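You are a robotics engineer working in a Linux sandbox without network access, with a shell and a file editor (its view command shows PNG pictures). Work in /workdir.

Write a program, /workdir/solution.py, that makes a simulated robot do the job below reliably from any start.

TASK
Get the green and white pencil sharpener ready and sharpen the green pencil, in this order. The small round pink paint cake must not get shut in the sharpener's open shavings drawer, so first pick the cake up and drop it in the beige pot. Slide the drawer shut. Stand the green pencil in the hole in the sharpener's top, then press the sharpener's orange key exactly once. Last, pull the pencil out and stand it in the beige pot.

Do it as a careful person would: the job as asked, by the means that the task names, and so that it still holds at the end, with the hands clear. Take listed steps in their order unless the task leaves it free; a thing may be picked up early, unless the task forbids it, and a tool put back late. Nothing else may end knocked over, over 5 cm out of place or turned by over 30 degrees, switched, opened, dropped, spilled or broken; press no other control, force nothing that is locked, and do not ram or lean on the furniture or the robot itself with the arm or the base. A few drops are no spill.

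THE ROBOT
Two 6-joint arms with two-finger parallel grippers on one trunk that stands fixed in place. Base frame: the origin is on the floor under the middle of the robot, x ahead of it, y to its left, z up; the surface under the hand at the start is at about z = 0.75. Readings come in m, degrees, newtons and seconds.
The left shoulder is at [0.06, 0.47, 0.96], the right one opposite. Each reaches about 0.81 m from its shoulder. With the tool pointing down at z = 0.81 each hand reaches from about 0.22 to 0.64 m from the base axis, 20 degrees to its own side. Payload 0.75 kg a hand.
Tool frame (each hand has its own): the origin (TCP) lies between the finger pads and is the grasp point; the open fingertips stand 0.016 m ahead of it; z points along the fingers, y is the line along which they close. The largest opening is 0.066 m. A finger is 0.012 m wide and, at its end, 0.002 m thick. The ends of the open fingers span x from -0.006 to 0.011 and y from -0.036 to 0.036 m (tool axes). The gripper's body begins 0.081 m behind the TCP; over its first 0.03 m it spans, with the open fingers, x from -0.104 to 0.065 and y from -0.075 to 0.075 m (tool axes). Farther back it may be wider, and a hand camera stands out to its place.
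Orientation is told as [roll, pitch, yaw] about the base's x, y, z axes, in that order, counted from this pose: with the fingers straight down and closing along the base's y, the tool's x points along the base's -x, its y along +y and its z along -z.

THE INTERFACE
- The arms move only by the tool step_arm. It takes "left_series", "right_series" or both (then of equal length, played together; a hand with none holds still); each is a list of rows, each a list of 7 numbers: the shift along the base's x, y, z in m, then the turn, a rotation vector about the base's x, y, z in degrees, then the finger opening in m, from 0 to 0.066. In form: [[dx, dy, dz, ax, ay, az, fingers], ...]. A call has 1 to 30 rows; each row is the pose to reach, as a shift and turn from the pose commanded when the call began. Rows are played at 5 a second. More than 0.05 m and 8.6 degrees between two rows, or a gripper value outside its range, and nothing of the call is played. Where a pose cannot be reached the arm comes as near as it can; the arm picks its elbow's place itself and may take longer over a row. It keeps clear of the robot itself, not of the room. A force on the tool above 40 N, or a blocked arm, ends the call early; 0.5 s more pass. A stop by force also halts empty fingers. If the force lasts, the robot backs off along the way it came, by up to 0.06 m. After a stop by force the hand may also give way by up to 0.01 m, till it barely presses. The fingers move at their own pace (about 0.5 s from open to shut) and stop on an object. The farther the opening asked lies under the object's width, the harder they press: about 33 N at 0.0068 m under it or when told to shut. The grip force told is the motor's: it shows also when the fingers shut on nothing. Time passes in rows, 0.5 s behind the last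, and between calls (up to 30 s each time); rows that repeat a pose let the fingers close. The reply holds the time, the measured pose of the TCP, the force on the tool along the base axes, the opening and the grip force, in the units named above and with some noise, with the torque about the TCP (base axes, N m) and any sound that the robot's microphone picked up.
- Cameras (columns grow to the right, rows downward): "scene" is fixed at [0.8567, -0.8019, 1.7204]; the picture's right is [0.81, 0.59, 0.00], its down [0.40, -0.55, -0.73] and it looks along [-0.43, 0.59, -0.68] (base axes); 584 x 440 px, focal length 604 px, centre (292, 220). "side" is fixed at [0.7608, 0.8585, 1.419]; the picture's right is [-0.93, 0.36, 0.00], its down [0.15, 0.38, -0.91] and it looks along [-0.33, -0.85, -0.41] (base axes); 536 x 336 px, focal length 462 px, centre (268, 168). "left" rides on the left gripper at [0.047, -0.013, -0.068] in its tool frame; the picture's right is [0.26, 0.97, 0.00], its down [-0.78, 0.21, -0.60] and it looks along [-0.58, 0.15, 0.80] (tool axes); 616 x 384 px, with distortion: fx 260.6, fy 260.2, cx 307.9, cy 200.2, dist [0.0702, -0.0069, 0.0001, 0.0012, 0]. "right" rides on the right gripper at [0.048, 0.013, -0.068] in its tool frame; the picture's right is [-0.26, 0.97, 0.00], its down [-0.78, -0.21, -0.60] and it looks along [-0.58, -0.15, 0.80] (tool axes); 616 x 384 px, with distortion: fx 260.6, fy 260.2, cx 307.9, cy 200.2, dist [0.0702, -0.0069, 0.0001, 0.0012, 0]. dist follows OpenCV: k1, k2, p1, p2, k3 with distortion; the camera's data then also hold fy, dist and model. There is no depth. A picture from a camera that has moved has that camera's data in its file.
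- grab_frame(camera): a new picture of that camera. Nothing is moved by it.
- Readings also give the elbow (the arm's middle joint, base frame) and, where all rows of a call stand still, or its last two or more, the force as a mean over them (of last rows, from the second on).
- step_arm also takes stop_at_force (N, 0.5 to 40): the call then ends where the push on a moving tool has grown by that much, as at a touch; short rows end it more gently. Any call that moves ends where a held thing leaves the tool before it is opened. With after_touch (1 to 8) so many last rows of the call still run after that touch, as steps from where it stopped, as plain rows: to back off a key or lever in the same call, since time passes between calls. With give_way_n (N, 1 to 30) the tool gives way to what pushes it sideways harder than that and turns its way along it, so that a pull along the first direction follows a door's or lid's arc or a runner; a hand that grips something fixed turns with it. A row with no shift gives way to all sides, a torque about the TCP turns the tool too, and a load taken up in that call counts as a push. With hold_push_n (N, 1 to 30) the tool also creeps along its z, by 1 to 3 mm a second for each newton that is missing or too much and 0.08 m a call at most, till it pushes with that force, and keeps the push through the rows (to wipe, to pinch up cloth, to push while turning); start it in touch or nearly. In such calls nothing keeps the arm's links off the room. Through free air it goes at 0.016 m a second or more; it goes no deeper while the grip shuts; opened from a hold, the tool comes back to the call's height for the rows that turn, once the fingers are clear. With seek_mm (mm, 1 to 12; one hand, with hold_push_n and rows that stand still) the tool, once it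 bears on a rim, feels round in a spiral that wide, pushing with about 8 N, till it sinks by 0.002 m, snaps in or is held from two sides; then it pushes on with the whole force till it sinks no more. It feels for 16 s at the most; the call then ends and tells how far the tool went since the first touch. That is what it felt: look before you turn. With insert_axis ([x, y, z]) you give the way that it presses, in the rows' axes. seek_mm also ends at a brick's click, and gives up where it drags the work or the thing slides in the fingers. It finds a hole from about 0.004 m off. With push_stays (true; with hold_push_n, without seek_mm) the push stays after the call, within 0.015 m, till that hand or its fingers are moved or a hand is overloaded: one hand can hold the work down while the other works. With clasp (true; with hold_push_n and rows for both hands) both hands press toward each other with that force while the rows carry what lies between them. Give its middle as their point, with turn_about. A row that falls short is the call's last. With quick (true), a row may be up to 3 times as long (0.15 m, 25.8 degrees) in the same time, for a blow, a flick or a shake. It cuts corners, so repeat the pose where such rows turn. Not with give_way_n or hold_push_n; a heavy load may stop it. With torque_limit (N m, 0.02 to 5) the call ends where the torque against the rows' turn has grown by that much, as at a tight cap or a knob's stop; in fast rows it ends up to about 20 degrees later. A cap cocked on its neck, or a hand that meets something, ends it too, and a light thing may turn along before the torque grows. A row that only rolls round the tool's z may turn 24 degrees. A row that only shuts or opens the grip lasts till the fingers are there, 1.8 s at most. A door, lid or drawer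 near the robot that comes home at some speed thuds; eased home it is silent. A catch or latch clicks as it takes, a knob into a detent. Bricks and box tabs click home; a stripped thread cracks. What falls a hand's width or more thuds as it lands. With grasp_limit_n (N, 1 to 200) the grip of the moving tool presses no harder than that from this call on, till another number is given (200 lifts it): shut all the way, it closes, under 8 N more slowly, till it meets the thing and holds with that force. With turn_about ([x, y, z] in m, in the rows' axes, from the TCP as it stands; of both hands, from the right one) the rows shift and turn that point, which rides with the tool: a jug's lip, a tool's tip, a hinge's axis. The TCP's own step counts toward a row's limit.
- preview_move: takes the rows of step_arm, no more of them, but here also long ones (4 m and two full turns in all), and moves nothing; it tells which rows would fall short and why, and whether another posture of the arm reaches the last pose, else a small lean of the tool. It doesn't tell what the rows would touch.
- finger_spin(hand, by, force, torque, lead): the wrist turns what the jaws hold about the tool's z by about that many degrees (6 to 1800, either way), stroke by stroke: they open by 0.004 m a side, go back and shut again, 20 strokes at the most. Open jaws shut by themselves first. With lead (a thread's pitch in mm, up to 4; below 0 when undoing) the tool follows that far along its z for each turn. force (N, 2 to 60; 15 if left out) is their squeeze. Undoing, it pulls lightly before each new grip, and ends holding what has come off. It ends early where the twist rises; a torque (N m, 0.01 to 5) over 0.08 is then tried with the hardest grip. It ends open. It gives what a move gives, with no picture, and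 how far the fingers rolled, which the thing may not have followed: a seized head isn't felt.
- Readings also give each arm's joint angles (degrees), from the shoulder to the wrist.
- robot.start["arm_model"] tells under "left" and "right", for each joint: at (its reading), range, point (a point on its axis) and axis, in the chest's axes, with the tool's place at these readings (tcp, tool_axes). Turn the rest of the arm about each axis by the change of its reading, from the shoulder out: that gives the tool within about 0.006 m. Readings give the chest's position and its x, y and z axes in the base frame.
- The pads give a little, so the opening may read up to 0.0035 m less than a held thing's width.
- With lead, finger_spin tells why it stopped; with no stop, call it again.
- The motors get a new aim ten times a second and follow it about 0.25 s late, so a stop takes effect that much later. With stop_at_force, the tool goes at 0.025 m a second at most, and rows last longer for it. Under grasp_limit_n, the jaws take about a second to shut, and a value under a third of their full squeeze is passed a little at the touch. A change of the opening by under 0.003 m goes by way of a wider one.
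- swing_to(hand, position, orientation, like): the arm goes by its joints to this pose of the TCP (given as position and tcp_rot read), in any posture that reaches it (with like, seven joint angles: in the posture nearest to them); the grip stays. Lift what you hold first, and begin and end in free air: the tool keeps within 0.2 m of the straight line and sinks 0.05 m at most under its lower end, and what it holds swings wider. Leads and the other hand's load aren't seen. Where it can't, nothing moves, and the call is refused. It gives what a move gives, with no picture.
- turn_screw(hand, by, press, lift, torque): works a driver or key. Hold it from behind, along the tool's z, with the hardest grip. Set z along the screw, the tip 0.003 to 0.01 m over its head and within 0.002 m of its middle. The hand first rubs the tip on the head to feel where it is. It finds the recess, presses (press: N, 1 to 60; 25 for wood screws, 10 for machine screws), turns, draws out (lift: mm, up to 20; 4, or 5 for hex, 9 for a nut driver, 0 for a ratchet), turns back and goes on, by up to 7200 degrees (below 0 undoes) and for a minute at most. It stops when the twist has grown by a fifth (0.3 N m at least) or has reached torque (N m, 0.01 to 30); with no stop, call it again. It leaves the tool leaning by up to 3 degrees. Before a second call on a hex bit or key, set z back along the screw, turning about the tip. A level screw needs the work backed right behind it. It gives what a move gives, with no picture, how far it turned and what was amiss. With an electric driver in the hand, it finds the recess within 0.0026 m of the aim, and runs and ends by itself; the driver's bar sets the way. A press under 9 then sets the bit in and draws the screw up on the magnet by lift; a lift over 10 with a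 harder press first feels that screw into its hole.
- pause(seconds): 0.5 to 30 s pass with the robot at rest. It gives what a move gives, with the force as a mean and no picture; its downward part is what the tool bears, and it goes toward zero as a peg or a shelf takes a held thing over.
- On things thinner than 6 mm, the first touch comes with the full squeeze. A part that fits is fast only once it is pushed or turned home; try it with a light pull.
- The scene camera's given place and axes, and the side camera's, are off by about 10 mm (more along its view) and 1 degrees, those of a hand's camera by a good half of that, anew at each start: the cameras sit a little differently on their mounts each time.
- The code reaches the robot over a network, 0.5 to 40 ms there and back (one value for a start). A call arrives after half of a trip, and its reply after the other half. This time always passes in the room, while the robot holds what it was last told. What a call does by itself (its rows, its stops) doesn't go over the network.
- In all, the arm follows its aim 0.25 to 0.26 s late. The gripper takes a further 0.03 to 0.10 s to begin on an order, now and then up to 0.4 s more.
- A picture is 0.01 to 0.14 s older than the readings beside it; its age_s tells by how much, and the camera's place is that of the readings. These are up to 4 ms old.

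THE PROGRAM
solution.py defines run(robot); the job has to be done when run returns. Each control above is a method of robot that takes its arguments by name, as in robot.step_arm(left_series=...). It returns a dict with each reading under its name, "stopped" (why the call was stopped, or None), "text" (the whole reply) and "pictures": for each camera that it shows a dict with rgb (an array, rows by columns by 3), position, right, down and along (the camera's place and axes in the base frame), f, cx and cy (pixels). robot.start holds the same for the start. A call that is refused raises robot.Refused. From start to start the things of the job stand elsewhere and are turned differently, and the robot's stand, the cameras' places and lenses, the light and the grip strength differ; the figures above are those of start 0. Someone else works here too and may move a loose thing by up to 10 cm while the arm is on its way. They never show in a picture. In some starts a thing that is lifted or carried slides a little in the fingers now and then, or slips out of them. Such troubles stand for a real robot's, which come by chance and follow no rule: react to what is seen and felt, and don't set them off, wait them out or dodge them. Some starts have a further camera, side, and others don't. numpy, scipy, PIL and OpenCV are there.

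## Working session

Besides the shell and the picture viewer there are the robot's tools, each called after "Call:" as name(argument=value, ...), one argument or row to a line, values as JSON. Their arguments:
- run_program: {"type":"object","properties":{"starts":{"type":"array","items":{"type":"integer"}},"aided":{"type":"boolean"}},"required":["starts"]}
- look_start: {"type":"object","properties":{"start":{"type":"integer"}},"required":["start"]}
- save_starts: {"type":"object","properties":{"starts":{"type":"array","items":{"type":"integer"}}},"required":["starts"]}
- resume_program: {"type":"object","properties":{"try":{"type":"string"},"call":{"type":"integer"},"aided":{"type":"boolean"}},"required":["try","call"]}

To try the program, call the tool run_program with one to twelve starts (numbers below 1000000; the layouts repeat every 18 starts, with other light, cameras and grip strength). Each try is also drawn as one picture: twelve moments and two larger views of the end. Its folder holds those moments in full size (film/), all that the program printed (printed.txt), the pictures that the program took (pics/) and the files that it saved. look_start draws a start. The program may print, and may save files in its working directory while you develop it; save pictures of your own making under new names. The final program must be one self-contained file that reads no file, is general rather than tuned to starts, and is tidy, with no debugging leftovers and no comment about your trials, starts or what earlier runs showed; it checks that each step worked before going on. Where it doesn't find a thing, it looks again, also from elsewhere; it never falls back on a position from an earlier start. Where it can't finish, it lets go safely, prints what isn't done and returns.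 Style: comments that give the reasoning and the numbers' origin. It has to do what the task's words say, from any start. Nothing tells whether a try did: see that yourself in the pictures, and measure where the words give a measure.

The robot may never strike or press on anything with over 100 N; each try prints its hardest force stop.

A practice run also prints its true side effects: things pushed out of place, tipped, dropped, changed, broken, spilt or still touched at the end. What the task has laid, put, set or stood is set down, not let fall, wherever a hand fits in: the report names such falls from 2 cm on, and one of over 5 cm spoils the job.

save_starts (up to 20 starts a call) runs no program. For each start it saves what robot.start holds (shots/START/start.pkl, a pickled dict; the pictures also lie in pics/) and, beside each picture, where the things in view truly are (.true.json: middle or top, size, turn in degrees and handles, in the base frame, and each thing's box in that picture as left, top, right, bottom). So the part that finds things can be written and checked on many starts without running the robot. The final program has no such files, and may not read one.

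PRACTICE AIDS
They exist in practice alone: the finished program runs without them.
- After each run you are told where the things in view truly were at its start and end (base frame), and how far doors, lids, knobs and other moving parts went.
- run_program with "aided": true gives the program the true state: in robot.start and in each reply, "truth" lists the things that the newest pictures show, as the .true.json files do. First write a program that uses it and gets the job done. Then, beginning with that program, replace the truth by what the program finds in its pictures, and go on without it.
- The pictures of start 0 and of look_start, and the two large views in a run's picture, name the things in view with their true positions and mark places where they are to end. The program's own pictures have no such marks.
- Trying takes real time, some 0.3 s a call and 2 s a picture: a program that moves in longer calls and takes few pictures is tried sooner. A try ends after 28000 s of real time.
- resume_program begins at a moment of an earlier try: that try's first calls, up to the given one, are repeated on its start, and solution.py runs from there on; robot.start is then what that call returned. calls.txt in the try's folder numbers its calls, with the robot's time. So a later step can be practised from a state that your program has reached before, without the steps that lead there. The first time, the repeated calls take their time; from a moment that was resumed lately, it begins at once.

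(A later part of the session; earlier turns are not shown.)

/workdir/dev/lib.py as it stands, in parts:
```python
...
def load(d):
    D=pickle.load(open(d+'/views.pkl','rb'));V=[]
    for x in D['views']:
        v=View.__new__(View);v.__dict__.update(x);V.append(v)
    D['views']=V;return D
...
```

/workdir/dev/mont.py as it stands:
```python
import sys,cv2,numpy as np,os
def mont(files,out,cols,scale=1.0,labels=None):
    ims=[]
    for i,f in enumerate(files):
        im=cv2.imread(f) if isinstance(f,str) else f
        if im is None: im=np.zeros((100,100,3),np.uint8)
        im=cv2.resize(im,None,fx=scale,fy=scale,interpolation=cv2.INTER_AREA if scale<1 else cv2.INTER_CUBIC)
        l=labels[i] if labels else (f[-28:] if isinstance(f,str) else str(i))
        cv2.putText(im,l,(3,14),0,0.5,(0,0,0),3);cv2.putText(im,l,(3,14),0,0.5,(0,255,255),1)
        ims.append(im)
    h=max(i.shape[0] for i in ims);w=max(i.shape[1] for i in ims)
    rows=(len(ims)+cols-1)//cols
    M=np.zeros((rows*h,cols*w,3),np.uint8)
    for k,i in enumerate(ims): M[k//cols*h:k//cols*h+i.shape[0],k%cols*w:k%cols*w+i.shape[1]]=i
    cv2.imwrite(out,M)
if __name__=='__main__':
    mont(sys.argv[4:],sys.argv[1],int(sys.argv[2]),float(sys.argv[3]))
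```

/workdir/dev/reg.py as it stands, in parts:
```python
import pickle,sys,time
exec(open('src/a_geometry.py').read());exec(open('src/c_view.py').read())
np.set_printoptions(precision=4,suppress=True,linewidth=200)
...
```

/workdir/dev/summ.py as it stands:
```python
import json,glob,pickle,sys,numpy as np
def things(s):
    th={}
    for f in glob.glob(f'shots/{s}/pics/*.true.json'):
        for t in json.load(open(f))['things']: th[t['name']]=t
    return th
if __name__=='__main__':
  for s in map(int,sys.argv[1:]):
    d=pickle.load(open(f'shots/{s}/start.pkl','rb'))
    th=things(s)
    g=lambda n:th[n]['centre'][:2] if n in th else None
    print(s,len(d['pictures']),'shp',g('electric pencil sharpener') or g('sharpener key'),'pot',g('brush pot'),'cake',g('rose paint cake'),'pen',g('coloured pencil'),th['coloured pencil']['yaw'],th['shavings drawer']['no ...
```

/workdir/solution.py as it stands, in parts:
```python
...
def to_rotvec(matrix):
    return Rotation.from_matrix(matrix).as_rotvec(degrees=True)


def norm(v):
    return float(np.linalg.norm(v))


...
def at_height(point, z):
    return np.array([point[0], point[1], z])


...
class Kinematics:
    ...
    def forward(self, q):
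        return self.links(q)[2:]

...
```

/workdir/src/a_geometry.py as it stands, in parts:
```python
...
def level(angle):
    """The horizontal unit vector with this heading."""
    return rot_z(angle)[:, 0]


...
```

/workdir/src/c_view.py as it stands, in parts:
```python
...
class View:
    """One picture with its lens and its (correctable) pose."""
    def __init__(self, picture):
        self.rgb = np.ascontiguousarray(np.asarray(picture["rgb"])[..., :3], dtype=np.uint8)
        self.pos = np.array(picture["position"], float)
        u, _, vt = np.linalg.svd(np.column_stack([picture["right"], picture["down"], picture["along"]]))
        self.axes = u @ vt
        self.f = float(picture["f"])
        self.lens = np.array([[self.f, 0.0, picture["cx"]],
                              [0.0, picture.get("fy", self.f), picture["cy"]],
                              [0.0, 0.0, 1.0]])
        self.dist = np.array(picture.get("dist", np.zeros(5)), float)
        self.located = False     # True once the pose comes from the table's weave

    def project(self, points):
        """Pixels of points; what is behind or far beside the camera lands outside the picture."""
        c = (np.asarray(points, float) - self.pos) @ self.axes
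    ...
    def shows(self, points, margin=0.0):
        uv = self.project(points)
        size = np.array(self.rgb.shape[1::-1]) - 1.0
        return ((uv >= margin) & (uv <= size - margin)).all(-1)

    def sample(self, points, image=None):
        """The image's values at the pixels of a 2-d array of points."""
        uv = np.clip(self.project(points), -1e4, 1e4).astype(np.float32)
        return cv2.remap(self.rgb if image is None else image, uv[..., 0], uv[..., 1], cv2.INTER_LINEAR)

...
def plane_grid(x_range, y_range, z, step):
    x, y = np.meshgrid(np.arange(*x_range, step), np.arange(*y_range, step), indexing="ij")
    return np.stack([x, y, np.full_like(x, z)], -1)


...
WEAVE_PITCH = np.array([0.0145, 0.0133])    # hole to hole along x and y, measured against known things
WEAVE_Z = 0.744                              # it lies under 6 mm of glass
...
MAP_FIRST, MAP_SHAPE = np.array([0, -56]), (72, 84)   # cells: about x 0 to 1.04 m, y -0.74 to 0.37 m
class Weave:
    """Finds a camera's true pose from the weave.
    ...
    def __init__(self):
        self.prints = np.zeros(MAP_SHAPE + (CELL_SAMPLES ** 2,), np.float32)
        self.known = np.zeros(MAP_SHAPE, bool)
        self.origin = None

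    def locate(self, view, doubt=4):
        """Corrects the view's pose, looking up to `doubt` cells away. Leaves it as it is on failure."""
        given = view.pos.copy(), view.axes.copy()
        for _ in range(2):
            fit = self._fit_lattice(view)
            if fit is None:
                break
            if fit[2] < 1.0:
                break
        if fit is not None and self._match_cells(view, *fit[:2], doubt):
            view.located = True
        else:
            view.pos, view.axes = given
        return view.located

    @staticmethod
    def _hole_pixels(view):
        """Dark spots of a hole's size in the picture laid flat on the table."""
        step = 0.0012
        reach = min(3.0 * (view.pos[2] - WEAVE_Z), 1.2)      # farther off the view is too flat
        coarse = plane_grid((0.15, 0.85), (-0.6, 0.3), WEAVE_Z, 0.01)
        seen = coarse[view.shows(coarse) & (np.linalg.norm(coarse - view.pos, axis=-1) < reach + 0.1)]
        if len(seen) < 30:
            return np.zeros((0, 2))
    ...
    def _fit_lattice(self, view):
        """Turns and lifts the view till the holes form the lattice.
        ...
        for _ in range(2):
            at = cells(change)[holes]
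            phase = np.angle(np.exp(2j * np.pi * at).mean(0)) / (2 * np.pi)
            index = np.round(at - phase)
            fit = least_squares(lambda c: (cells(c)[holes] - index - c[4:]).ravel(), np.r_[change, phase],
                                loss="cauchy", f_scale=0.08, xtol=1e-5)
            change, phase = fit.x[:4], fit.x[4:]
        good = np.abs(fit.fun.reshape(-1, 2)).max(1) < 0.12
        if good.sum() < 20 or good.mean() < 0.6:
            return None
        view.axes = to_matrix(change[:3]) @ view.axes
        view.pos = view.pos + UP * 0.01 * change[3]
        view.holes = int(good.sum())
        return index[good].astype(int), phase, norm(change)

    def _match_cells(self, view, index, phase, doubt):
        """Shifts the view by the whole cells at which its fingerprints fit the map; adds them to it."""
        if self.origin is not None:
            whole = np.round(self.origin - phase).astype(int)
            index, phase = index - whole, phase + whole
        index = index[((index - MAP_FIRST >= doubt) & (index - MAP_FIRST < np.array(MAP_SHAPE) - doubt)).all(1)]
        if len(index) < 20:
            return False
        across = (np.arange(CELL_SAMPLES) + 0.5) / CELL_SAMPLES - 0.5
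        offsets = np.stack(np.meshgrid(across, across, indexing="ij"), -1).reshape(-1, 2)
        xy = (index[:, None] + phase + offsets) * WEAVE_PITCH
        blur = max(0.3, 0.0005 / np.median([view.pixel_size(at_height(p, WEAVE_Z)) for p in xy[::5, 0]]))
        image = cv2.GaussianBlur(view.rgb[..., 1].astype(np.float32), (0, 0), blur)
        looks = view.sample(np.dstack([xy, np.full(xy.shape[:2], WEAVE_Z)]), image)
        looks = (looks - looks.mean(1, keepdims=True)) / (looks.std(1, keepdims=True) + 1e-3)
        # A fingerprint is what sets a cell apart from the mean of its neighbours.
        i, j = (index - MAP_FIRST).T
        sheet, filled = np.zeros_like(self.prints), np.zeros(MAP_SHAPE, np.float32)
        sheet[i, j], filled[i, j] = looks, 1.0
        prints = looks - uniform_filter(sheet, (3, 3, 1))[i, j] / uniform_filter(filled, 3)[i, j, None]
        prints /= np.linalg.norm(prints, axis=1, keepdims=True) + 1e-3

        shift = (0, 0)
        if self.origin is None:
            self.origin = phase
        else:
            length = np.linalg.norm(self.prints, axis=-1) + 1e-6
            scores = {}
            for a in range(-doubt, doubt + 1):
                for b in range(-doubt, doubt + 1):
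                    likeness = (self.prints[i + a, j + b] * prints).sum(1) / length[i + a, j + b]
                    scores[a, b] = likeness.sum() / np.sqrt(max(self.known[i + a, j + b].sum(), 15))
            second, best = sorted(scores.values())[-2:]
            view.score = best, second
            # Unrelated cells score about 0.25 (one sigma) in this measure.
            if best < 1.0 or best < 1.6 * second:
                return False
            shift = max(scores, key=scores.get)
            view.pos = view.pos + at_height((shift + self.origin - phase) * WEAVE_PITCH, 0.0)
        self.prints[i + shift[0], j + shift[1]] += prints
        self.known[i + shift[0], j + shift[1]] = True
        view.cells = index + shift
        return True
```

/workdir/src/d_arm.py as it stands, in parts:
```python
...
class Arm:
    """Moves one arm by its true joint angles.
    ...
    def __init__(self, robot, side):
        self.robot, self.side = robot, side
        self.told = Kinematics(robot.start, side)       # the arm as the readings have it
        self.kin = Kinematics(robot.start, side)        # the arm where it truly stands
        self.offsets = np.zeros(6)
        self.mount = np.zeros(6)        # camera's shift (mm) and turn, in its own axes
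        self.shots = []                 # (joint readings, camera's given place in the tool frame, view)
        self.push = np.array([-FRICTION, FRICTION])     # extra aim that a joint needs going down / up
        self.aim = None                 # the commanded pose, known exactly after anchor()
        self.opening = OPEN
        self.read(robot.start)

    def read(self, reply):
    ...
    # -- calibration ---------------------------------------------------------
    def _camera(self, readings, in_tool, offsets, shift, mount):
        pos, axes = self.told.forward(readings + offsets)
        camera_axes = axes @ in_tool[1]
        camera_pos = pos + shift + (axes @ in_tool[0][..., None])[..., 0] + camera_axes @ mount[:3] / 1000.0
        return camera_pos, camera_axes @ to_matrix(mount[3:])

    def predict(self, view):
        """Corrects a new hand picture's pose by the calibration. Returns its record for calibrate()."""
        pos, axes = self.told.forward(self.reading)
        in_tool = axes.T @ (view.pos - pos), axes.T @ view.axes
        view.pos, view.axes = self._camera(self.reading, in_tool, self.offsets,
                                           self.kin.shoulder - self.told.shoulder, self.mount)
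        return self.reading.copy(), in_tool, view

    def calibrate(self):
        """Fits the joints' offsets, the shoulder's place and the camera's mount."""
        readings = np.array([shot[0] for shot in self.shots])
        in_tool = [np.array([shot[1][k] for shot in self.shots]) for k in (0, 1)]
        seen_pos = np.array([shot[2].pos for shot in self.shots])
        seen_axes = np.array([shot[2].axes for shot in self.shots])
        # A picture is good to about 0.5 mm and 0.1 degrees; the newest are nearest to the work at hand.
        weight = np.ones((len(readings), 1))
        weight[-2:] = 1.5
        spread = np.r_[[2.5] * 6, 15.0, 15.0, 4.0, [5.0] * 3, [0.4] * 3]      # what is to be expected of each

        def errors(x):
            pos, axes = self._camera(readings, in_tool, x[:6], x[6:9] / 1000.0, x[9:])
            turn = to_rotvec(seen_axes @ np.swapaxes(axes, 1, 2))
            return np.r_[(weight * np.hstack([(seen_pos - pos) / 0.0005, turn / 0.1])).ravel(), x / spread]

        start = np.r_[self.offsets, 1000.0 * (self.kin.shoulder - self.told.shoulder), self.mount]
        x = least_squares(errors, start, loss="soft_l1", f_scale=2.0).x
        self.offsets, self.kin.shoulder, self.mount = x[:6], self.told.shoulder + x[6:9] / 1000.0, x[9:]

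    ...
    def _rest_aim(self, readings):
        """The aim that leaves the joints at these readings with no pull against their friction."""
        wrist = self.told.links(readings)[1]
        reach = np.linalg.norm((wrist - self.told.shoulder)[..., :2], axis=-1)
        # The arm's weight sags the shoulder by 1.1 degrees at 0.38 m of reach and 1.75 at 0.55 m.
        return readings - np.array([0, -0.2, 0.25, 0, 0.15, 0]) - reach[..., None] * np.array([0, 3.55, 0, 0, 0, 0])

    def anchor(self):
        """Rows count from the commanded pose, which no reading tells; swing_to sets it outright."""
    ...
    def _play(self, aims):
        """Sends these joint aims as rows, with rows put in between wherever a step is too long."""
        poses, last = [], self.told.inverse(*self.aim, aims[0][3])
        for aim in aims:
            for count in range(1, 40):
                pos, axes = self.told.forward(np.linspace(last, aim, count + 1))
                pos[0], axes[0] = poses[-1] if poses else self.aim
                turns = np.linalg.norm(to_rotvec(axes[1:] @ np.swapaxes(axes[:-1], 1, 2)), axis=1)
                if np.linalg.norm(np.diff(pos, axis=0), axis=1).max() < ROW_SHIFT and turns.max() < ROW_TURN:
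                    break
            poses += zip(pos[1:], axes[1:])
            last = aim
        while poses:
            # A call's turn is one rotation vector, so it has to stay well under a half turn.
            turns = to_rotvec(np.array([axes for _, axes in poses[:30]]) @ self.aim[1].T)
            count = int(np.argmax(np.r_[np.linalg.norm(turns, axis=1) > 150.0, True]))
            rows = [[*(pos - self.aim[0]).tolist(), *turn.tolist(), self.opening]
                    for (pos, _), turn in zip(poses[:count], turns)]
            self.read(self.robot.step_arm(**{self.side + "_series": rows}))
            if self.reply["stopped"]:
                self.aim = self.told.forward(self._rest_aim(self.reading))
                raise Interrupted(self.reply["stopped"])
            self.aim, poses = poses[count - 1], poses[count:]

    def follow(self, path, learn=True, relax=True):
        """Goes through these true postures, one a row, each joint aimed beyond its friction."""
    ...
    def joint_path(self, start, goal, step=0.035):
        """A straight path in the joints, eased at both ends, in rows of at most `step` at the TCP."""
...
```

```bash
cd /workdir; python3 - <<'E'
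s=open('src/c_view.py').read()
a=s.index("    def locate(self");b=s.index("    @staticmethod")
s=s[:a]+'''    def locate(self, view, doubt):
        """Corrects the view's pose, looking up to `doubt` cells away. Leaves it as it is on failure.

        With no doubt, the pose has to be good to a third of a cell and a degree already.
        """
        pos, axes = view.pos, view.axes
        for _ in range(2):      # after a large turn, the holes are found better a second time
            fit = self._fit_lattice(view)
            if fit is None or fit[2] < 1.0:
                break
        view.located = fit is not None and self._match_cells(view, *fit[:2], doubt)
        if not doubt and (norm(view.pos - pos) > 0.005 or norm(to_rotvec(view.axes @ axes.T)) > 1.0):
            view.located = False
        if not view.located:
            view.pos, view.axes = pos, axes
        return view.located

'''+s[b:]
s=s.replace("if good.sum() < 20 or","if good.sum() < 50 or").replace("        view.holes = int(good.sum())\n","")
a=s.index("        shift = (0, 0)");
s=s[:a]+'''        shift = (0, 0)
        if self.origin is None:
            self.origin = phase
        elif doubt:
            length = np.linalg.norm(self.prints, axis=-1) + 1e-6
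            scores = {}
            for a in range(-doubt, doubt + 1):
                for b in range(-doubt, doubt + 1):
                    likeness = (self.prints[i + a, j + b] * prints).sum(1) / length[i + a, j + b]
                    scores[a, b] = likeness.sum() / np.sqrt(max((length[i + a, j + b] > 0.01).sum(), 15))
            second, best = sorted(scores.values())[-2:]
            # The best of the wrong shifts scores about 1, the right one 4 to 10.
            if best < 2.0 or best < 1.6 * second:
                return False
            shift = max(scores, key=scores.get)
        view.pos = view.pos + at_height((shift + self.origin - phase) * WEAVE_PITCH, 0.0)
        view.bare = np.zeros(MAP_SHAPE, bool)
        view.bare[i + shift[0], j + shift[1]] = True
        if doubt:
            self.prints[i + shift[0], j + shift[1]] += prints
        return True

    def shows_bare(self, view, points):
        """Whether the view shows bare weave behind these points, so that nothing can be at them."""
        behind = view.pos + (points - view.pos) * ((view.pos[2] - WEAVE_Z) / (view.pos[2] - points[..., 2:]))
        cell = np.round(behind[..., :2] / WEAVE_PITCH - self.origin).astype(int) - MAP_FIRST
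        cell = np.clip(cell, 0, np.array(MAP_SHAPE) - 1)
        return view.bare[cell[..., 0], cell[..., 1]] & (points[..., 2] < view.pos[2])
'''
s=s.replace("        self.known = np.zeros(MAP_SHAPE, bool)\n","")
s=s.replace("        index = index[((index - MAP_FIRST >= doubt) & (index - MAP_FIRST < np.array(MAP_SHAPE) - doubt)).all(1)]","        index = index[((index - MAP_FIRST > doubt) & (index - MAP_FIRST < np.array(MAP_SHAPE) - 1 - doubt)).all(1)]")
s=s.replace("        self.located = False     # True once the pose comes from the table's weave\n","""        self.located = False     # True once the pose comes from the table's weave
        self.bare = None         # then: the cells of the weave that the picture shows
        self.taken = None        # of a hand's picture: joint readings, and its given pose in the tool frame
""")
open('src/c_view.py','w').write(s)

s=open('src/d_arm.py').read()
a=s.index("    def predict(self");b=s.index("        # A picture is good")
s=s[:a]+'''    def place(self, view):
        """Gives a picture of this hand the pose that the calibration has for it."""
        if view.taken is None:
            pos, axes = self.told.forward(self.reading)
            view.taken = self.reading.copy(), axes.T @ (view.pos - pos), axes.T @ view.axes
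        view.pos, view.axes = self._camera(*view.taken, self.offsets, self.kin.shoulder - self.told.shoulder,
                                           self.mount)

    def calibrate(self, view):
        """Fits the joints' offsets, the shoulder's place and the camera's mount, with one more picture."""
        self.shots.append((*view.taken, view.pos, view.axes))
        *taken, seen_pos, seen_axes = (np.array(column) for column in zip(*self.shots))
'''+s[b:]
s=s.replace("np.ones((len(readings), 1))","np.ones((len(self.shots), 1))").replace("self._camera(readings, in_tool, x[:6]","self._camera(*taken, x[:6]")
s=s.replace("def _camera(self, readings, in_tool, offsets","def _camera(self, readings, pos_in_tool, axes_in_tool, offsets").replace("axes @ in_tool[1]","axes @ axes_in_tool").replace("in_tool[0][..., None]","pos_in_tool[..., None]")
s=s.replace("self.shots = []                 # (joint readings, camera's given place in the tool frame, view)","self.shots = []                 # for each located picture: how it was taken, and its true pose")
s=s.replace("                self.aim = self.told.forward(self._rest_aim(self.reading))\n","                self.aim = self.told.forward(self.reading)      # a stop sets the command to the reading\n")
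open('src/d_arm.py','w').write(s)
E
cat > dev/exp3.py <<'E'

import pickle
np.set_printoptions(precision=4,suppress=True,linewidth=200)
SURVEY={'right':[(48,0,86,0,94,48),(53,0,100,5,78,-45),(40,11,88,-3,72,-125),(50,22,74,15,68,100),(30,-11,112,-3,66,100),(44,22,66,-20,80,22)],
        'left':[(-62,24,60,0,92,-35),(-62,19,78,-12,73,50),(-52,24,70,-10,72,115),(-54,29,67,12,62,-75),(-38,22,64,-7,78,16)]}
def run(robot):
    arms={s:Arm(robot,s) for s in('left','right')};W=Weave();views=[]
    def look(cam):
        v=View(robot.grab_frame(camera=cam)['pictures'][cam]);v.cam=cam
        if cam in arms:arms[cam].place(v)
        p0,R0=v.pos,v.axes
        ok=W.locate(v,5 if cam not in arms or len(arms[cam].shots)<4 else 0)
        if ok and cam in arms:arms[cam].calibrate(v)
        v.rd={s:a.reading.copy() for s,a in arms.items()};v.w={s:a.width for s,a in arms.items()}
        print(cam[0],'%.1f/%.1f'%(norm(v.pos-p0)*1e3,norm(to_rotvec(v.axes@R0.T))) if ok else 'NO',end=' ')
        views.append(v);return v
    def park(a):
        q=np.array([12.,-21,104,0,97,12])*([1]*6 if a.side=='right' else [-1,1,1,-1,1,-1]);a.follow(a.joint_path(a.q,q))
    for a in arms.values():a.anchor();park(a)
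    look('scene')
    for s in('right','left'):
        a=arms[s]
        for q in SURVEY[s]:
            a.follow(a.joint_path(a.q,np.array(q,float)));look(s)
        park(a);print(s,a.offsets.round(2),((a.kin.shoulder-a.told.shoulder)*1e3).round(1),a.mount.round(1))
    pickle.dump(dict(views=[v.__dict__ for v in views],weave=W.origin,start={k:v for k,v in robot.start.items() if k!='pictures'}),open('views.pkl','wb'))
E
cat src/[a-d]_*.py dev/exp3.py > solution.py
python3 - <<'E'
exec(open('/workdir/dev/lib.py').read())
D=load('runs/005_start7')
class RB:pass
rb=RB();rb.start=D['start']
exec(open('dev/exp3.py').read())
for s in SURVEY:
    a=Arm(rb,s)
    for q in SURVEY[s]:p,R=a.kin.forward(np.array(q,float));print(s,p,R[:,2],R[:,0])
E
```

```text
right [ 0.3003 -0.2031  1.0812] [-0. -0. -1.] [-1. -0.  0.]
right [ 0.2644 -0.1703  1.0091] [-0.0467  0.0797 -0.9957] [ 0.1207 -0.9891 -0.0848]
right [ 0.4062 -0.1924  0.9991] [ 0.152   0.0626 -0.9864] [ 0.9589 -0.2511  0.1318]
right [ 0.3587 -0.0393  0.9987] [-0.0045  0.3679 -0.9298] [-0.5915  0.7487  0.2992]
right [ 0.3601 -0.3077  1.0144] [ 0.2189  0.0712 -0.9731] [-0.3556  0.9346 -0.0116]
right [ 0.4727 -0.1649  1.0427] [ 0.382  -0.0993 -0.9188] [-0.8557 -0.4135 -0.3111]
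left [0.2895 0.0382 1.0419] [ 0.0327 -0.0616 -0.9976] [-0.8901  0.4522 -0.0571]
left [0.2536 0.0211 0.9952] [-0.0928 -0.2489 -0.9641] [ 0.321   0.9091 -0.2656]
left [0.3568 0.0364 0.998 ] [ 0.0194 -0.2931 -0.9559] [ 0.9668  0.2491 -0.0567]
left [0.4254 0.0293 0.9807] [ 0.3699 -0.1968 -0.908 ] [-0.8972 -0.3296 -0.294 ]
left [0.4567 0.1298 1.0462] [ 0.1434 -0.2633 -0.954 ] [-0.5729  0.7639 -0.297 ]
```

Call:
run_program(
  starts=[0,4,9,10,12,13],
  aided=true,
)

```text
start 0: the program ran to its end; ended at 77 s after 31 calls; force stops 0; side effects: none; picture: runs/007_start0/film.png
truly, at the start (base frame, m): rose paint cake middle [0.511, 0.027, 0.756], turned -112.0 degrees; brush pot middle [0.226, -0.261, 0.8], turned -38.0 degrees; shavings drawer middle [0.54, -0.072, 0.772], slid to 0.054 (shut 0.0, open 0.055); coloured pencil middle [0.388, -0.186, 0.753], turned 16.0 degrees; sharpener hole top [0.614, -0.07, 0.823], turned -89.0 degrees; sharpener key middle [0.586, -0.071, 0.867], slid to -0.0 (shut 0.0, open 0.003); eraser middle [0.3, 0.0, 0.756], turned -90.0 degrees; electric pencil sharpener middle [0.614, -0.07, 0.808], turned -89.0 degrees; ink pad middle [0.449, -0.315, 0.756], turned -90.0 degrees; rubber stamp middle [0.45, -0.41, 0.789], turned -78.0 degrees
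truly, at the end (base frame, m): rose paint cake middle [0.511, 0.027, 0.756], turned -112.0 degrees; brush pot middle [0.226, -0.261, 0.8], turned -38.0 degrees; shavings drawer middle [0.54, -0.072, 0.772], slid to 0.054 (shut 0.0, open 0.055); coloured pencil middle [0.388, -0.186, 0.753], turned 16.0 degrees; sharpener hole top [0.614, -0.07, 0.823], turned -89.0 degrees; sharpener key middle [0.586, -0.071, 0.867], slid to -0.0 (shut 0.0, open 0.003); rubber stamp middle [0.45, -0.41, 0.789], turned -78.0 degrees; ink pad middle [0.449, -0.315, 0.756], turned -90.0 degrees; dryer switch middle [0.59, -0.5, 0.805], slid to 0.0 (shut 0.0, open 0.01); ink pad lid middle [0.521, -0.315, 0.753], turned to 180.0 degrees (shut 0.0, open 180.0); craft dryer middle [0.555, -0.5, 0.776], turned 180.0 degrees; blank watercolour card middle [0.51, -0.603, 0.75], turned -83.0 degrees
truly, parts that move: shavings drawer slides from 0 (shut) to 55 (open) mm: 54 at the start, 54 to 54 on the way, 54 at the end; sharpener key slides from 0 (shut) to 3 (open) mm: -0 at the start, -0 to -0 on the way, -0 at the end; ink pad lid turns from 0 (shut) to 180 (open) degrees: 180 at the start, 180 to 180 on the way, 180 at the end; embosser lever turns from -24 (shut) to 1 (open) degrees: -24 at the start, -24 to -24 on the way, -24 at the end; dryer switch slides from 0 (shut) to 10 (open) mm: 0 at the start, 0 to 0 on the way, 0 at the end
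s 16.9/1.0 r 39.1/2.3 r 3.7/0.3 r 3.5/0.5 r 2.4/0.2 r 0.4/0.1 r 1.1/0.1 right [-0.36  0.15 -0.36  1.34  1.03 -2.1 ] [  9.  -32.   -0.8] [-3.3  1.7  2.4 -0.2 -0.1 -0.2]
l 30.4/1.9 l 3.6/1.4 l 2.3/0.0 l 1.1/0.3 l 1.5/0.2 left [ 0.9   0.57 -0.55 -2.66 -0.41  0.  ] [  1.7 -26.9  -0.6] [-0.1 -2.9  2.5 -0.7  0.4  0.3]

start 4: the program ran to its end; ended at 76 s after 31 calls; force stops 0; side effects: none; picture: runs/007_start4/film.png
truly, at the start (base frame, m): rose paint cake middle [0.495, -0.14, 0.756], turned -86.0 degrees; brush pot middle [0.232, -0.063, 0.8], turned -110.0 degrees; shavings drawer middle [0.54, -0.022, 0.772], slid to 0.054 (shut 0.0, open 0.055); coloured pencil middle [0.449, -0.097, 0.753], turned 78.0 degrees; sharpener hole top [0.614, -0.02, 0.823], turned -89.0 degrees; sharpener key middle [0.586, -0.021, 0.867], slid to -0.0 (shut 0.0, open 0.003); eraser middle [0.3, 0.05, 0.756], turned -90.0 degrees; ink pad middle [0.449, -0.265, 0.756], turned -90.0 degrees; rubber stamp middle [0.45, -0.36, 0.789], turned -78.0 degrees; ink pad lid middle [0.521, -0.265, 0.753], turned to 180.0 degrees (shut 0.0, open 180.0); embosser lever middle [0.649, -0.14, 0.846], turned to -24.0 degrees (shut -24.0, open 1.0); electric pencil sharpener middle [0.614, -0.02, 0.808], turned -89.0 degrees
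truly, at the end (base frame, m): rose paint cake middle [0.495, -0.14, 0.756], turned -86.0 degrees; brush pot middle [0.232, -0.063, 0.8], turned -110.0 degrees; shavings drawer middle [0.54, -0.022, 0.772], slid to 0.054 (shut 0.0, open 0.055); coloured pencil middle [0.449, -0.097, 0.753], turned 78.0 degrees; sharpener hole top [0.614, -0.02, 0.823], turned -89.0 degrees; sharpener key middle [0.586, -0.021, 0.867], slid to -0.0 (shut 0.0, open 0.003); rubber stamp middle [0.45, -0.36, 0.789], turned -78.0 degrees; ink pad middle [0.449, -0.265, 0.756], turned -90.0 degrees; dryer switch middle [0.59, -0.45, 0.805], slid to 0.0 (shut 0.0, open 0.01); craft dryer middle [0.555, -0.45, 0.776], turned 180.0 degrees; blank watercolour card middle [0.51, -0.553, 0.75], turned -83.0 degrees; ink pad lid middle [0.521, -0.265, 0.753], turned to 180.0 degrees (shut 0.0, open 180.0)
truly, parts that move: shavings drawer slides from 0 (shut) to 55 (open) mm: 54 at the start, 54 to 54 on the way, 54 at the end; sharpener key slides from 0 (shut) to 3 (open) mm: -0 at the start, -0 to -0 on the way, -0 at the end; ink pad lid turns from 0 (shut) to 180 (open) degrees: 180 at the start, 180 to 180 on the way, 180 at the end; embosser lever turns from -24 (shut) to 1 (open) degrees: -24 at the start, -24 to -24 on the way, -24 at the end; dryer switch slides from 0 (shut) to 10 (open) mm: 0 at the start, 0 to 0 on the way, 0 at the end
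s 9.9/0.9 r 18.6/4.4 r 7.4/0.3 r 3.6/0.3 r 1.8/0.3 r 0.9/0.1 r 1.6/0.2 right [-1.27  0.05 -0.39  4.49  1.46 -0.92] [ 15.8 -11.2  -0.1] [ 4.2 -0.1  5.5 -0.2  0.1  0. ]
l 13.2/3.2 l 3.2/0.6 l 1.8/0.1 l 0.5/0.1 l 0.9/0.1 left [ 0.73  0.36 -0.26 -1.8   1.08  2.4 ] [11.7 -4.8  1.6] [ 1.6 -0.9  0.1  0.4 -0.3 -0.2]

start 9: the program ran to its end; ended at 76 s after 31 calls; force stops 0; side effects: none; picture: runs/007_start9/film.png
truly, at the start (base frame, m): rose paint cake middle [0.434, 0.096, 0.756], turned 110.0 degrees; brush pot middle [0.336, -0.183, 0.8], turned -81.0 degrees; shavings drawer middle [0.54, 0.028, 0.772], slid to 0.054 (shut 0.0, open 0.055); coloured pencil middle [0.316, 0.018, 0.753], turned 6.0 degrees; sharpener hole top [0.614, 0.03, 0.823], turned -89.0 degrees; sharpener key middle [0.586, 0.029, 0.867], slid to -0.0 (shut 0.0, open 0.003); eraser middle [0.3, 0.1, 0.756], turned -90.0 degrees; ink pad middle [0.449, -0.215, 0.756], turned -90.0 degrees; electric pencil sharpener middle [0.614, 0.03, 0.808], turned -89.0 degrees; rubber stamp middle [0.45, -0.31, 0.789], turned -78.0 degrees; ink pad lid middle [0.521, -0.215, 0.753], turned to 180.0 degrees (shut 0.0, open 180.0); embosser lever middle [0.649, -0.09, 0.846], turned to -24.0 degrees (shut -24.0, open 1.0)
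truly, at the end (base frame, m): rose paint cake middle [0.434, 0.096, 0.756], turned 110.0 degrees; brush pot middle [0.336, -0.183, 0.8], turned -81.0 degrees; shavings drawer middle [0.54, 0.028, 0.772], slid to 0.054 (shut 0.0, open 0.055); coloured pencil middle [0.316, 0.018, 0.753], turned 6.0 degrees; sharpener hole top [0.614, 0.03, 0.823], turned -89.0 degrees; sharpener key middle [0.586, 0.029, 0.867], slid to -0.0 (shut 0.0, open 0.003); rubber stamp middle [0.45, -0.31, 0.789], turned -78.0 degrees; dryer switch middle [0.59, -0.4, 0.805], slid to 0.0 (shut 0.0, open 0.01); blank watercolour card middle [0.51, -0.503, 0.75], turned -83.0 degrees; craft dryer middle [0.555, -0.4, 0.776], turned 180.0 degrees; ink pad middle [0.449, -0.215, 0.756], turned -90.0 degrees; blank watercolour card middle [0.498, -0.625, 0.75], turned -93.0 degrees
truly, parts that move: shavings drawer slides from 0 (shut) to 55 (open) mm: 54 at the start, 54 to 54 on the way, 54 at the end; sharpener key slides from 0 (shut) to 3 (open) mm: -0 at the start, -0 to -0 on the way, -0 at the end; ink pad lid turns from 0 (shut) to 180 (open) degrees: 180 at the start, 180 to 180 on the way, 180 at the end; embosser lever turns from -24 (shut) to 1 (open) degrees: -24 at the start, -24 to -24 on the way, -24 at the end; dryer switch slides from 0 (shut) to 10 (open) mm: 0 at the start, 0 to 0 on the way, 0 at the end
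s 0.8/0.7 r 4.0/2.0 r 2.2/0.4 r 3.1/0.2 r 2.4/0.2 r 0.3/0.0 r 1.4/0.1 right [-0.53  0.11 -0.4   1.79 -0.13 -0.91] [-2.8 -4.  -0.5] [ 1.1 -1.1 -0.4  0.2  0.  -0. ]
l 5.9/2.6 l 2.8/0.9 l 1.0/0.1 l 2.0/0.2 l 1.1/0.1 left [-0.52  0.34 -0.08  1.57  1.8  -1.95] [ 5.7 -1.8  0.5] [ 0.6  3.9 -6.2 -0.3 -0.3 -0.3]

start 10: the program ran to its end; ended at 76 s after 31 calls; force stops 0; side effects: none; picture: runs/007_start10/film.png
truly, at the start (base frame, m): rose paint cake middle [0.615, 0.133, 0.756], turned 156.0 degrees; brush pot middle [0.248, -0.059, 0.8], turned 112.0 degrees; shavings drawer middle [0.54, 0.028, 0.772], slid to 0.054 (shut 0.0, open 0.055); coloured pencil middle [0.39, -0.015, 0.753], turned 95.0 degrees; sharpener hole top [0.614, 0.03, 0.823], turned -89.0 degrees; sharpener key middle [0.586, 0.029, 0.867], slid to -0.0 (shut 0.0, open 0.003); ink pad middle [0.449, -0.215, 0.756], turned -90.0 degrees; eraser middle [0.3, 0.1, 0.756], turned -90.0 degrees; rubber stamp middle [0.45, -0.31, 0.789], turned -78.0 degrees; ink pad lid middle [0.521, -0.215, 0.753], turned to 180.0 degrees (shut 0.0, open 180.0); embosser lever middle [0.649, -0.09, 0.846], turned to -24.0 degrees (shut -24.0, open 1.0); electric pencil sharpener middle [0.614, 0.03, 0.808], turned -89.0 degrees; card embosser middle [0.65, -0.09, 0.775], turned -90.0 degrees
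truly, at the end (base frame, m): rose paint cake middle [0.615, 0.133, 0.756], turned 156.0 degrees; brush pot middle [0.248, -0.059, 0.8], turned 112.0 degrees; shavings drawer middle [0.54, 0.028, 0.772], slid to 0.054 (shut 0.0, open 0.055); coloured pencil middle [0.39, -0.015, 0.753], turned 95.0 degrees; sharpener hole top [0.614, 0.03, 0.823], turned -89.0 degrees; sharpener key middle [0.586, 0.029, 0.867], slid to -0.0 (shut 0.0, open 0.003); rubber stamp middle [0.45, -0.31, 0.789], turned -78.0 degrees; dryer switch middle [0.59, -0.4, 0.805], slid to 0.0 (shut 0.0, open 0.01); blank watercolour card middle [0.51, -0.503, 0.75], turned -83.0 degrees; craft dryer middle [0.555, -0.4, 0.776], turned 180.0 degrees; ink pad middle [0.449, -0.215, 0.756], turned -90.0 degrees; blank watercolour card middle [0.498, -0.625, 0.75], turned -93.0 degrees
truly, parts that move: shavings drawer slides from 0 (shut) to 55 (open) mm: 54 at the start, 54 to 54 on the way, 54 at the end; sharpener key slides from 0 (shut) to 3 (open) mm: -0 at the start, -0 to -0 on the way, -0 at the end; ink pad lid turns from 0 (shut) to 180 (open) degrees: 180 at the start, 180 to 180 on the way, 180 at the end; embosser lever turns from -24 (shut) to 1 (open) degrees: -24 at the start, -24 to -24 on the way, -24 at the end; dryer switch slides from 0 (shut) to 10 (open) mm: 0 at the start, 0 to 0 on the way, 0 at the end
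s 18.3/0.9 r 6.7/3.4 r 6.0/0.5 r 2.6/0.2 r 2.8/0.2 r 1.0/0.2 r 1.4/0.1 right [-0.9  -0.06 -0.46  2.98 -0.04  0.15] [-2.5  0.6 -0.9] [-2.8 -5.3  1.2  0.2  0.2  0.2]
l 9.9/4.6 l 9.1/0.3 l 2.0/0.3 l 0.9/0.2 l 2.3/0.2 left [-0.92  0.27  0.39  3.74  1.38 -0.5 ] [ 2.4 -1.4  0.3] [-6.5  2.7  3.6 -0.1  0.3  0.2]

start 12: the program ran to its end; ended at 75 s after 31 calls; force stops 0; side effects: none; picture: runs/007_start12/film.png
truly, at the start (base frame, m): rose paint cake middle [0.506, -0.142, 0.756], turned 147.0 degrees; brush pot middle [0.311, -0.205, 0.8], turned -111.0 degrees; shavings drawer middle [0.59, -0.072, 0.772], slid to 0.054 (shut 0.0, open 0.055); coloured pencil middle [0.486, -0.12, 0.753], turned 78.0 degrees; sharpener hole top [0.664, -0.07, 0.823], turned -89.0 degrees; sharpener key middle [0.636, -0.071, 0.867], slid to -0.0 (shut 0.0, open 0.003); eraser middle [0.35, 0.0, 0.756], turned -90.0 degrees; ink pad middle [0.499, -0.315, 0.756], turned -90.0 degrees; rubber stamp middle [0.5, -0.41, 0.789], turned -78.0 degrees; ink pad lid middle [0.571, -0.315, 0.753], turned to 180.0 degrees (shut 0.0, open 180.0); embosser lever middle [0.699, -0.19, 0.846], turned to -24.0 degrees (shut -24.0, open 1.0)
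truly, at the end (base frame, m): rose paint cake middle [0.506, -0.142, 0.756], turned 147.0 degrees; brush pot middle [0.311, -0.205, 0.8], turned -111.0 degrees; shavings drawer middle [0.59, -0.072, 0.772], slid to 0.054 (shut 0.0, open 0.055); coloured pencil middle [0.486, -0.12, 0.753], turned 78.0 degrees; sharpener hole top [0.664, -0.07, 0.823], turned -89.0 degrees; sharpener key middle [0.636, -0.071, 0.867], slid to -0.0 (shut 0.0, open 0.003); rubber stamp middle [0.5, -0.41, 0.789], turned -78.0 degrees; ink pad middle [0.499, -0.315, 0.756], turned -90.0 degrees
truly, parts that move: shavings drawer slides from 0 (shut) to 55 (open) mm: 54 at the start, 54 to 54 on the way, 54 at the end; sharpener key slides from 0 (shut) to 3 (open) mm: -0 at the start, -0 to -0 on the way, -0 at the end; ink pad lid turns from 0 (shut) to 180 (open) degrees: 180 at the start, 180 to 180 on the way, 180 at the end; embosser lever turns from -24 (shut) to 1 (open) degrees: -24 at the start, -24 to -24 on the way, -24 at the end; dryer switch slides from 0 (shut) to 10 (open) mm: 0 at the start, 0 to 0 on the way, 0 at the end
s 0.1/0.7 r 5.1/2.8 r 10.5/0.4 r 3.0/0.4 r 1.9/0.3 r 0.6/0.1 r 0.8/0.2 right [-0.37  0.41 -0.46  0.91  0.39  2.32] [-3.5 -1.8 -0.6] [ 3.4  4.1  3.7 -0.1  0.1  0.1]
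l 9.7/2.1 l 4.9/1.4 l 1.7/0.2 l 1.9/0.2 l 0.9/0.1 left [ 0.16  0.41 -0.23 -0.41 -0.8  -1.38] [-6.5  0.1  1.6] [-0.8 -0.8 -4.9 -1.1 -0.2 -0.2]

start 13: the program ran to its end; ended at 75 s after 31 calls; force stops 0; side effects: none; picture: runs/007_start13/film.png
truly, at the start (base frame, m): rose paint cake middle [0.47, -0.056, 0.756], turned -167.0 degrees; brush pot middle [0.259, -0.101, 0.8], turned 26.0 degrees; shavings drawer middle [0.54, -0.021, 0.772], slid to 0.0541 (shut 0.0, open 0.055); coloured pencil middle [0.441, 0.023, 0.753], turned 147.0 degrees; sharpener hole top [0.613, -0.02, 0.823], turned -89.0 degrees; sharpener key middle [0.585, -0.02, 0.867], slid to -0.0 (shut 0.0, open 0.003); eraser middle [0.3, 0.05, 0.756], turned -90.0 degrees; ink pad middle [0.449, -0.265, 0.756], turned -90.0 degrees; electric pencil sharpener middle [0.613, -0.02, 0.808], turned -89.0 degrees; rubber stamp middle [0.45, -0.36, 0.789], turned -78.0 degrees; ink pad lid middle [0.521, -0.265, 0.753], turned to 180.0 degrees (shut 0.0, open 180.0); embosser lever middle [0.649, -0.14, 0.846], turned to -24.0 degrees (shut -24.0, open 1.0)
truly, at the end (base frame, m): rose paint cake middle [0.47, -0.056, 0.756], turned -167.0 degrees; brush pot middle [0.259, -0.101, 0.8], turned 26.0 degrees; shavings drawer middle [0.54, -0.021, 0.772], slid to 0.0541 (shut 0.0, open 0.055); coloured pencil middle [0.441, 0.023, 0.753], turned 147.0 degrees; sharpener hole top [0.613, -0.02, 0.823], turned -89.0 degrees; sharpener key middle [0.585, -0.02, 0.867], slid to -0.0 (shut 0.0, open 0.003); rubber stamp middle [0.45, -0.36, 0.789], turned -78.0 degrees; ink pad middle [0.449, -0.265, 0.756], turned -90.0 degrees; dryer switch middle [0.59,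 -0.45, 0.805], slid to 0.0 (shut 0.0, open 0.01); craft dryer middle [0.555, -0.45, 0.776], turned 180.0 degrees; blank watercolour card middle [0.51, -0.553, 0.75], turned -83.0 degrees; ink pad lid middle [0.521, -0.265, 0.753], turned to 180.0 degrees (shut 0.0, open 180.0)
truly, parts that move: shavings drawer slides from 0 (shut) to 55 (open) mm: 54.1 at the start, 54.1 to 54.1 on the way, 54.1 at the end; sharpener key slides from 0 (shut) to 3 (open) mm: -0 at the start, -0 to -0 on the way, -0 at the end; ink pad lid turns from 0 (shut) to 180 (open) degrees: 180 at the start, 180 to 180 on the way, 180 at the end; embosser lever turns from -24 (shut) to 1 (open) degrees: -24 at the start, -24 to -24 on the way, -24 at the end; dryer switch slides from 0 (shut) to 10 (open) mm: 0 at the start, 0 to 0 on the way, 0 at the end
s 1.9/0.7 r 15.2/3.7 r 11.4/0.8 r 3.2/0.3 r 2.5/0.2 r 0.9/0.1 r 0.9/0.1 right [ 0.23  0.67 -0.81 -0.93  1.99 -2.73] [ 8.1  1.  -0. ] [-4.   4.7  5.   0.4  0.  -0. ]
l 9.5/6.0 l 14.9/0.5 l 1.6/0.2 l 0.6/0.1 l 2.0/0.2 left [-1.77  0.48 -0.4   6.08  0.73  0.47] [ 4.8 -4.8 -1. ] [ -4.3   1.2 -14.1   0.1  -0.2  -0.1]
```

```bash
cd /workdir; cat > dev/data.py <<'E'
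exec(open('/workdir/dev/lib.py').read())
from summ import things
def survey(s):
    D=load('runs/007_start%d'%s);th=things(s%18);c=lambda n:np.array(th[n]['centre'])
    sh={0:(0.004,-0.029)}.get(s,(0,0))
    T=dict(cake=c('rose paint cake'),pot=c('brush pot')+[0,0,0.05],key=c('sharpener key'),pen=c('coloured pencil'),yaw=th['coloured pencil']['yaw'])
    T['hole']=T['key']+[0.028,0.0005,-0.001]
    return D,T
STARTS=(0,4,9,10,12,13)
E
cat > dev/t18.py <<'E'
exec(open('/workdir/dev/data.py').read())
rows=[]
OFF={0:(5,-29),4:(14,-8),9:(1,-3),10:(0,0),12:(-5,-1),13:(6,-2)}
for s in STARTS:
    D,T=survey(s);off=np.r_[OFF[s],0]/1e3;row=[]
    tip=T['pen']+0.075*level(T['yaw'])
    for P,r,n in((T['hole'],0.05,5),(T['pot'],0.055,4),(tip,0.035,5)):
        P=P+off;g=plane_grid((P[0]-r,P[0]+r),(P[1]-r,P[1]+r),P[2],r/60)[:120,:120]
        vs=[v for v in D['views'] if v.shows(P,8) and v.sample(g[50:70,50:70]).mean()>70][:n]
        row+=[v.sample(g)[...,::-1] for v in vs]+[np.zeros((120,120,3),np.uint8)]*(n-len(vs))
    rows.append(np.hstack(row))
cv2.imwrite('dev/m1.png',np.vstack(rows))
E
python3 dev/t18.py
```

```text
(no output)
```

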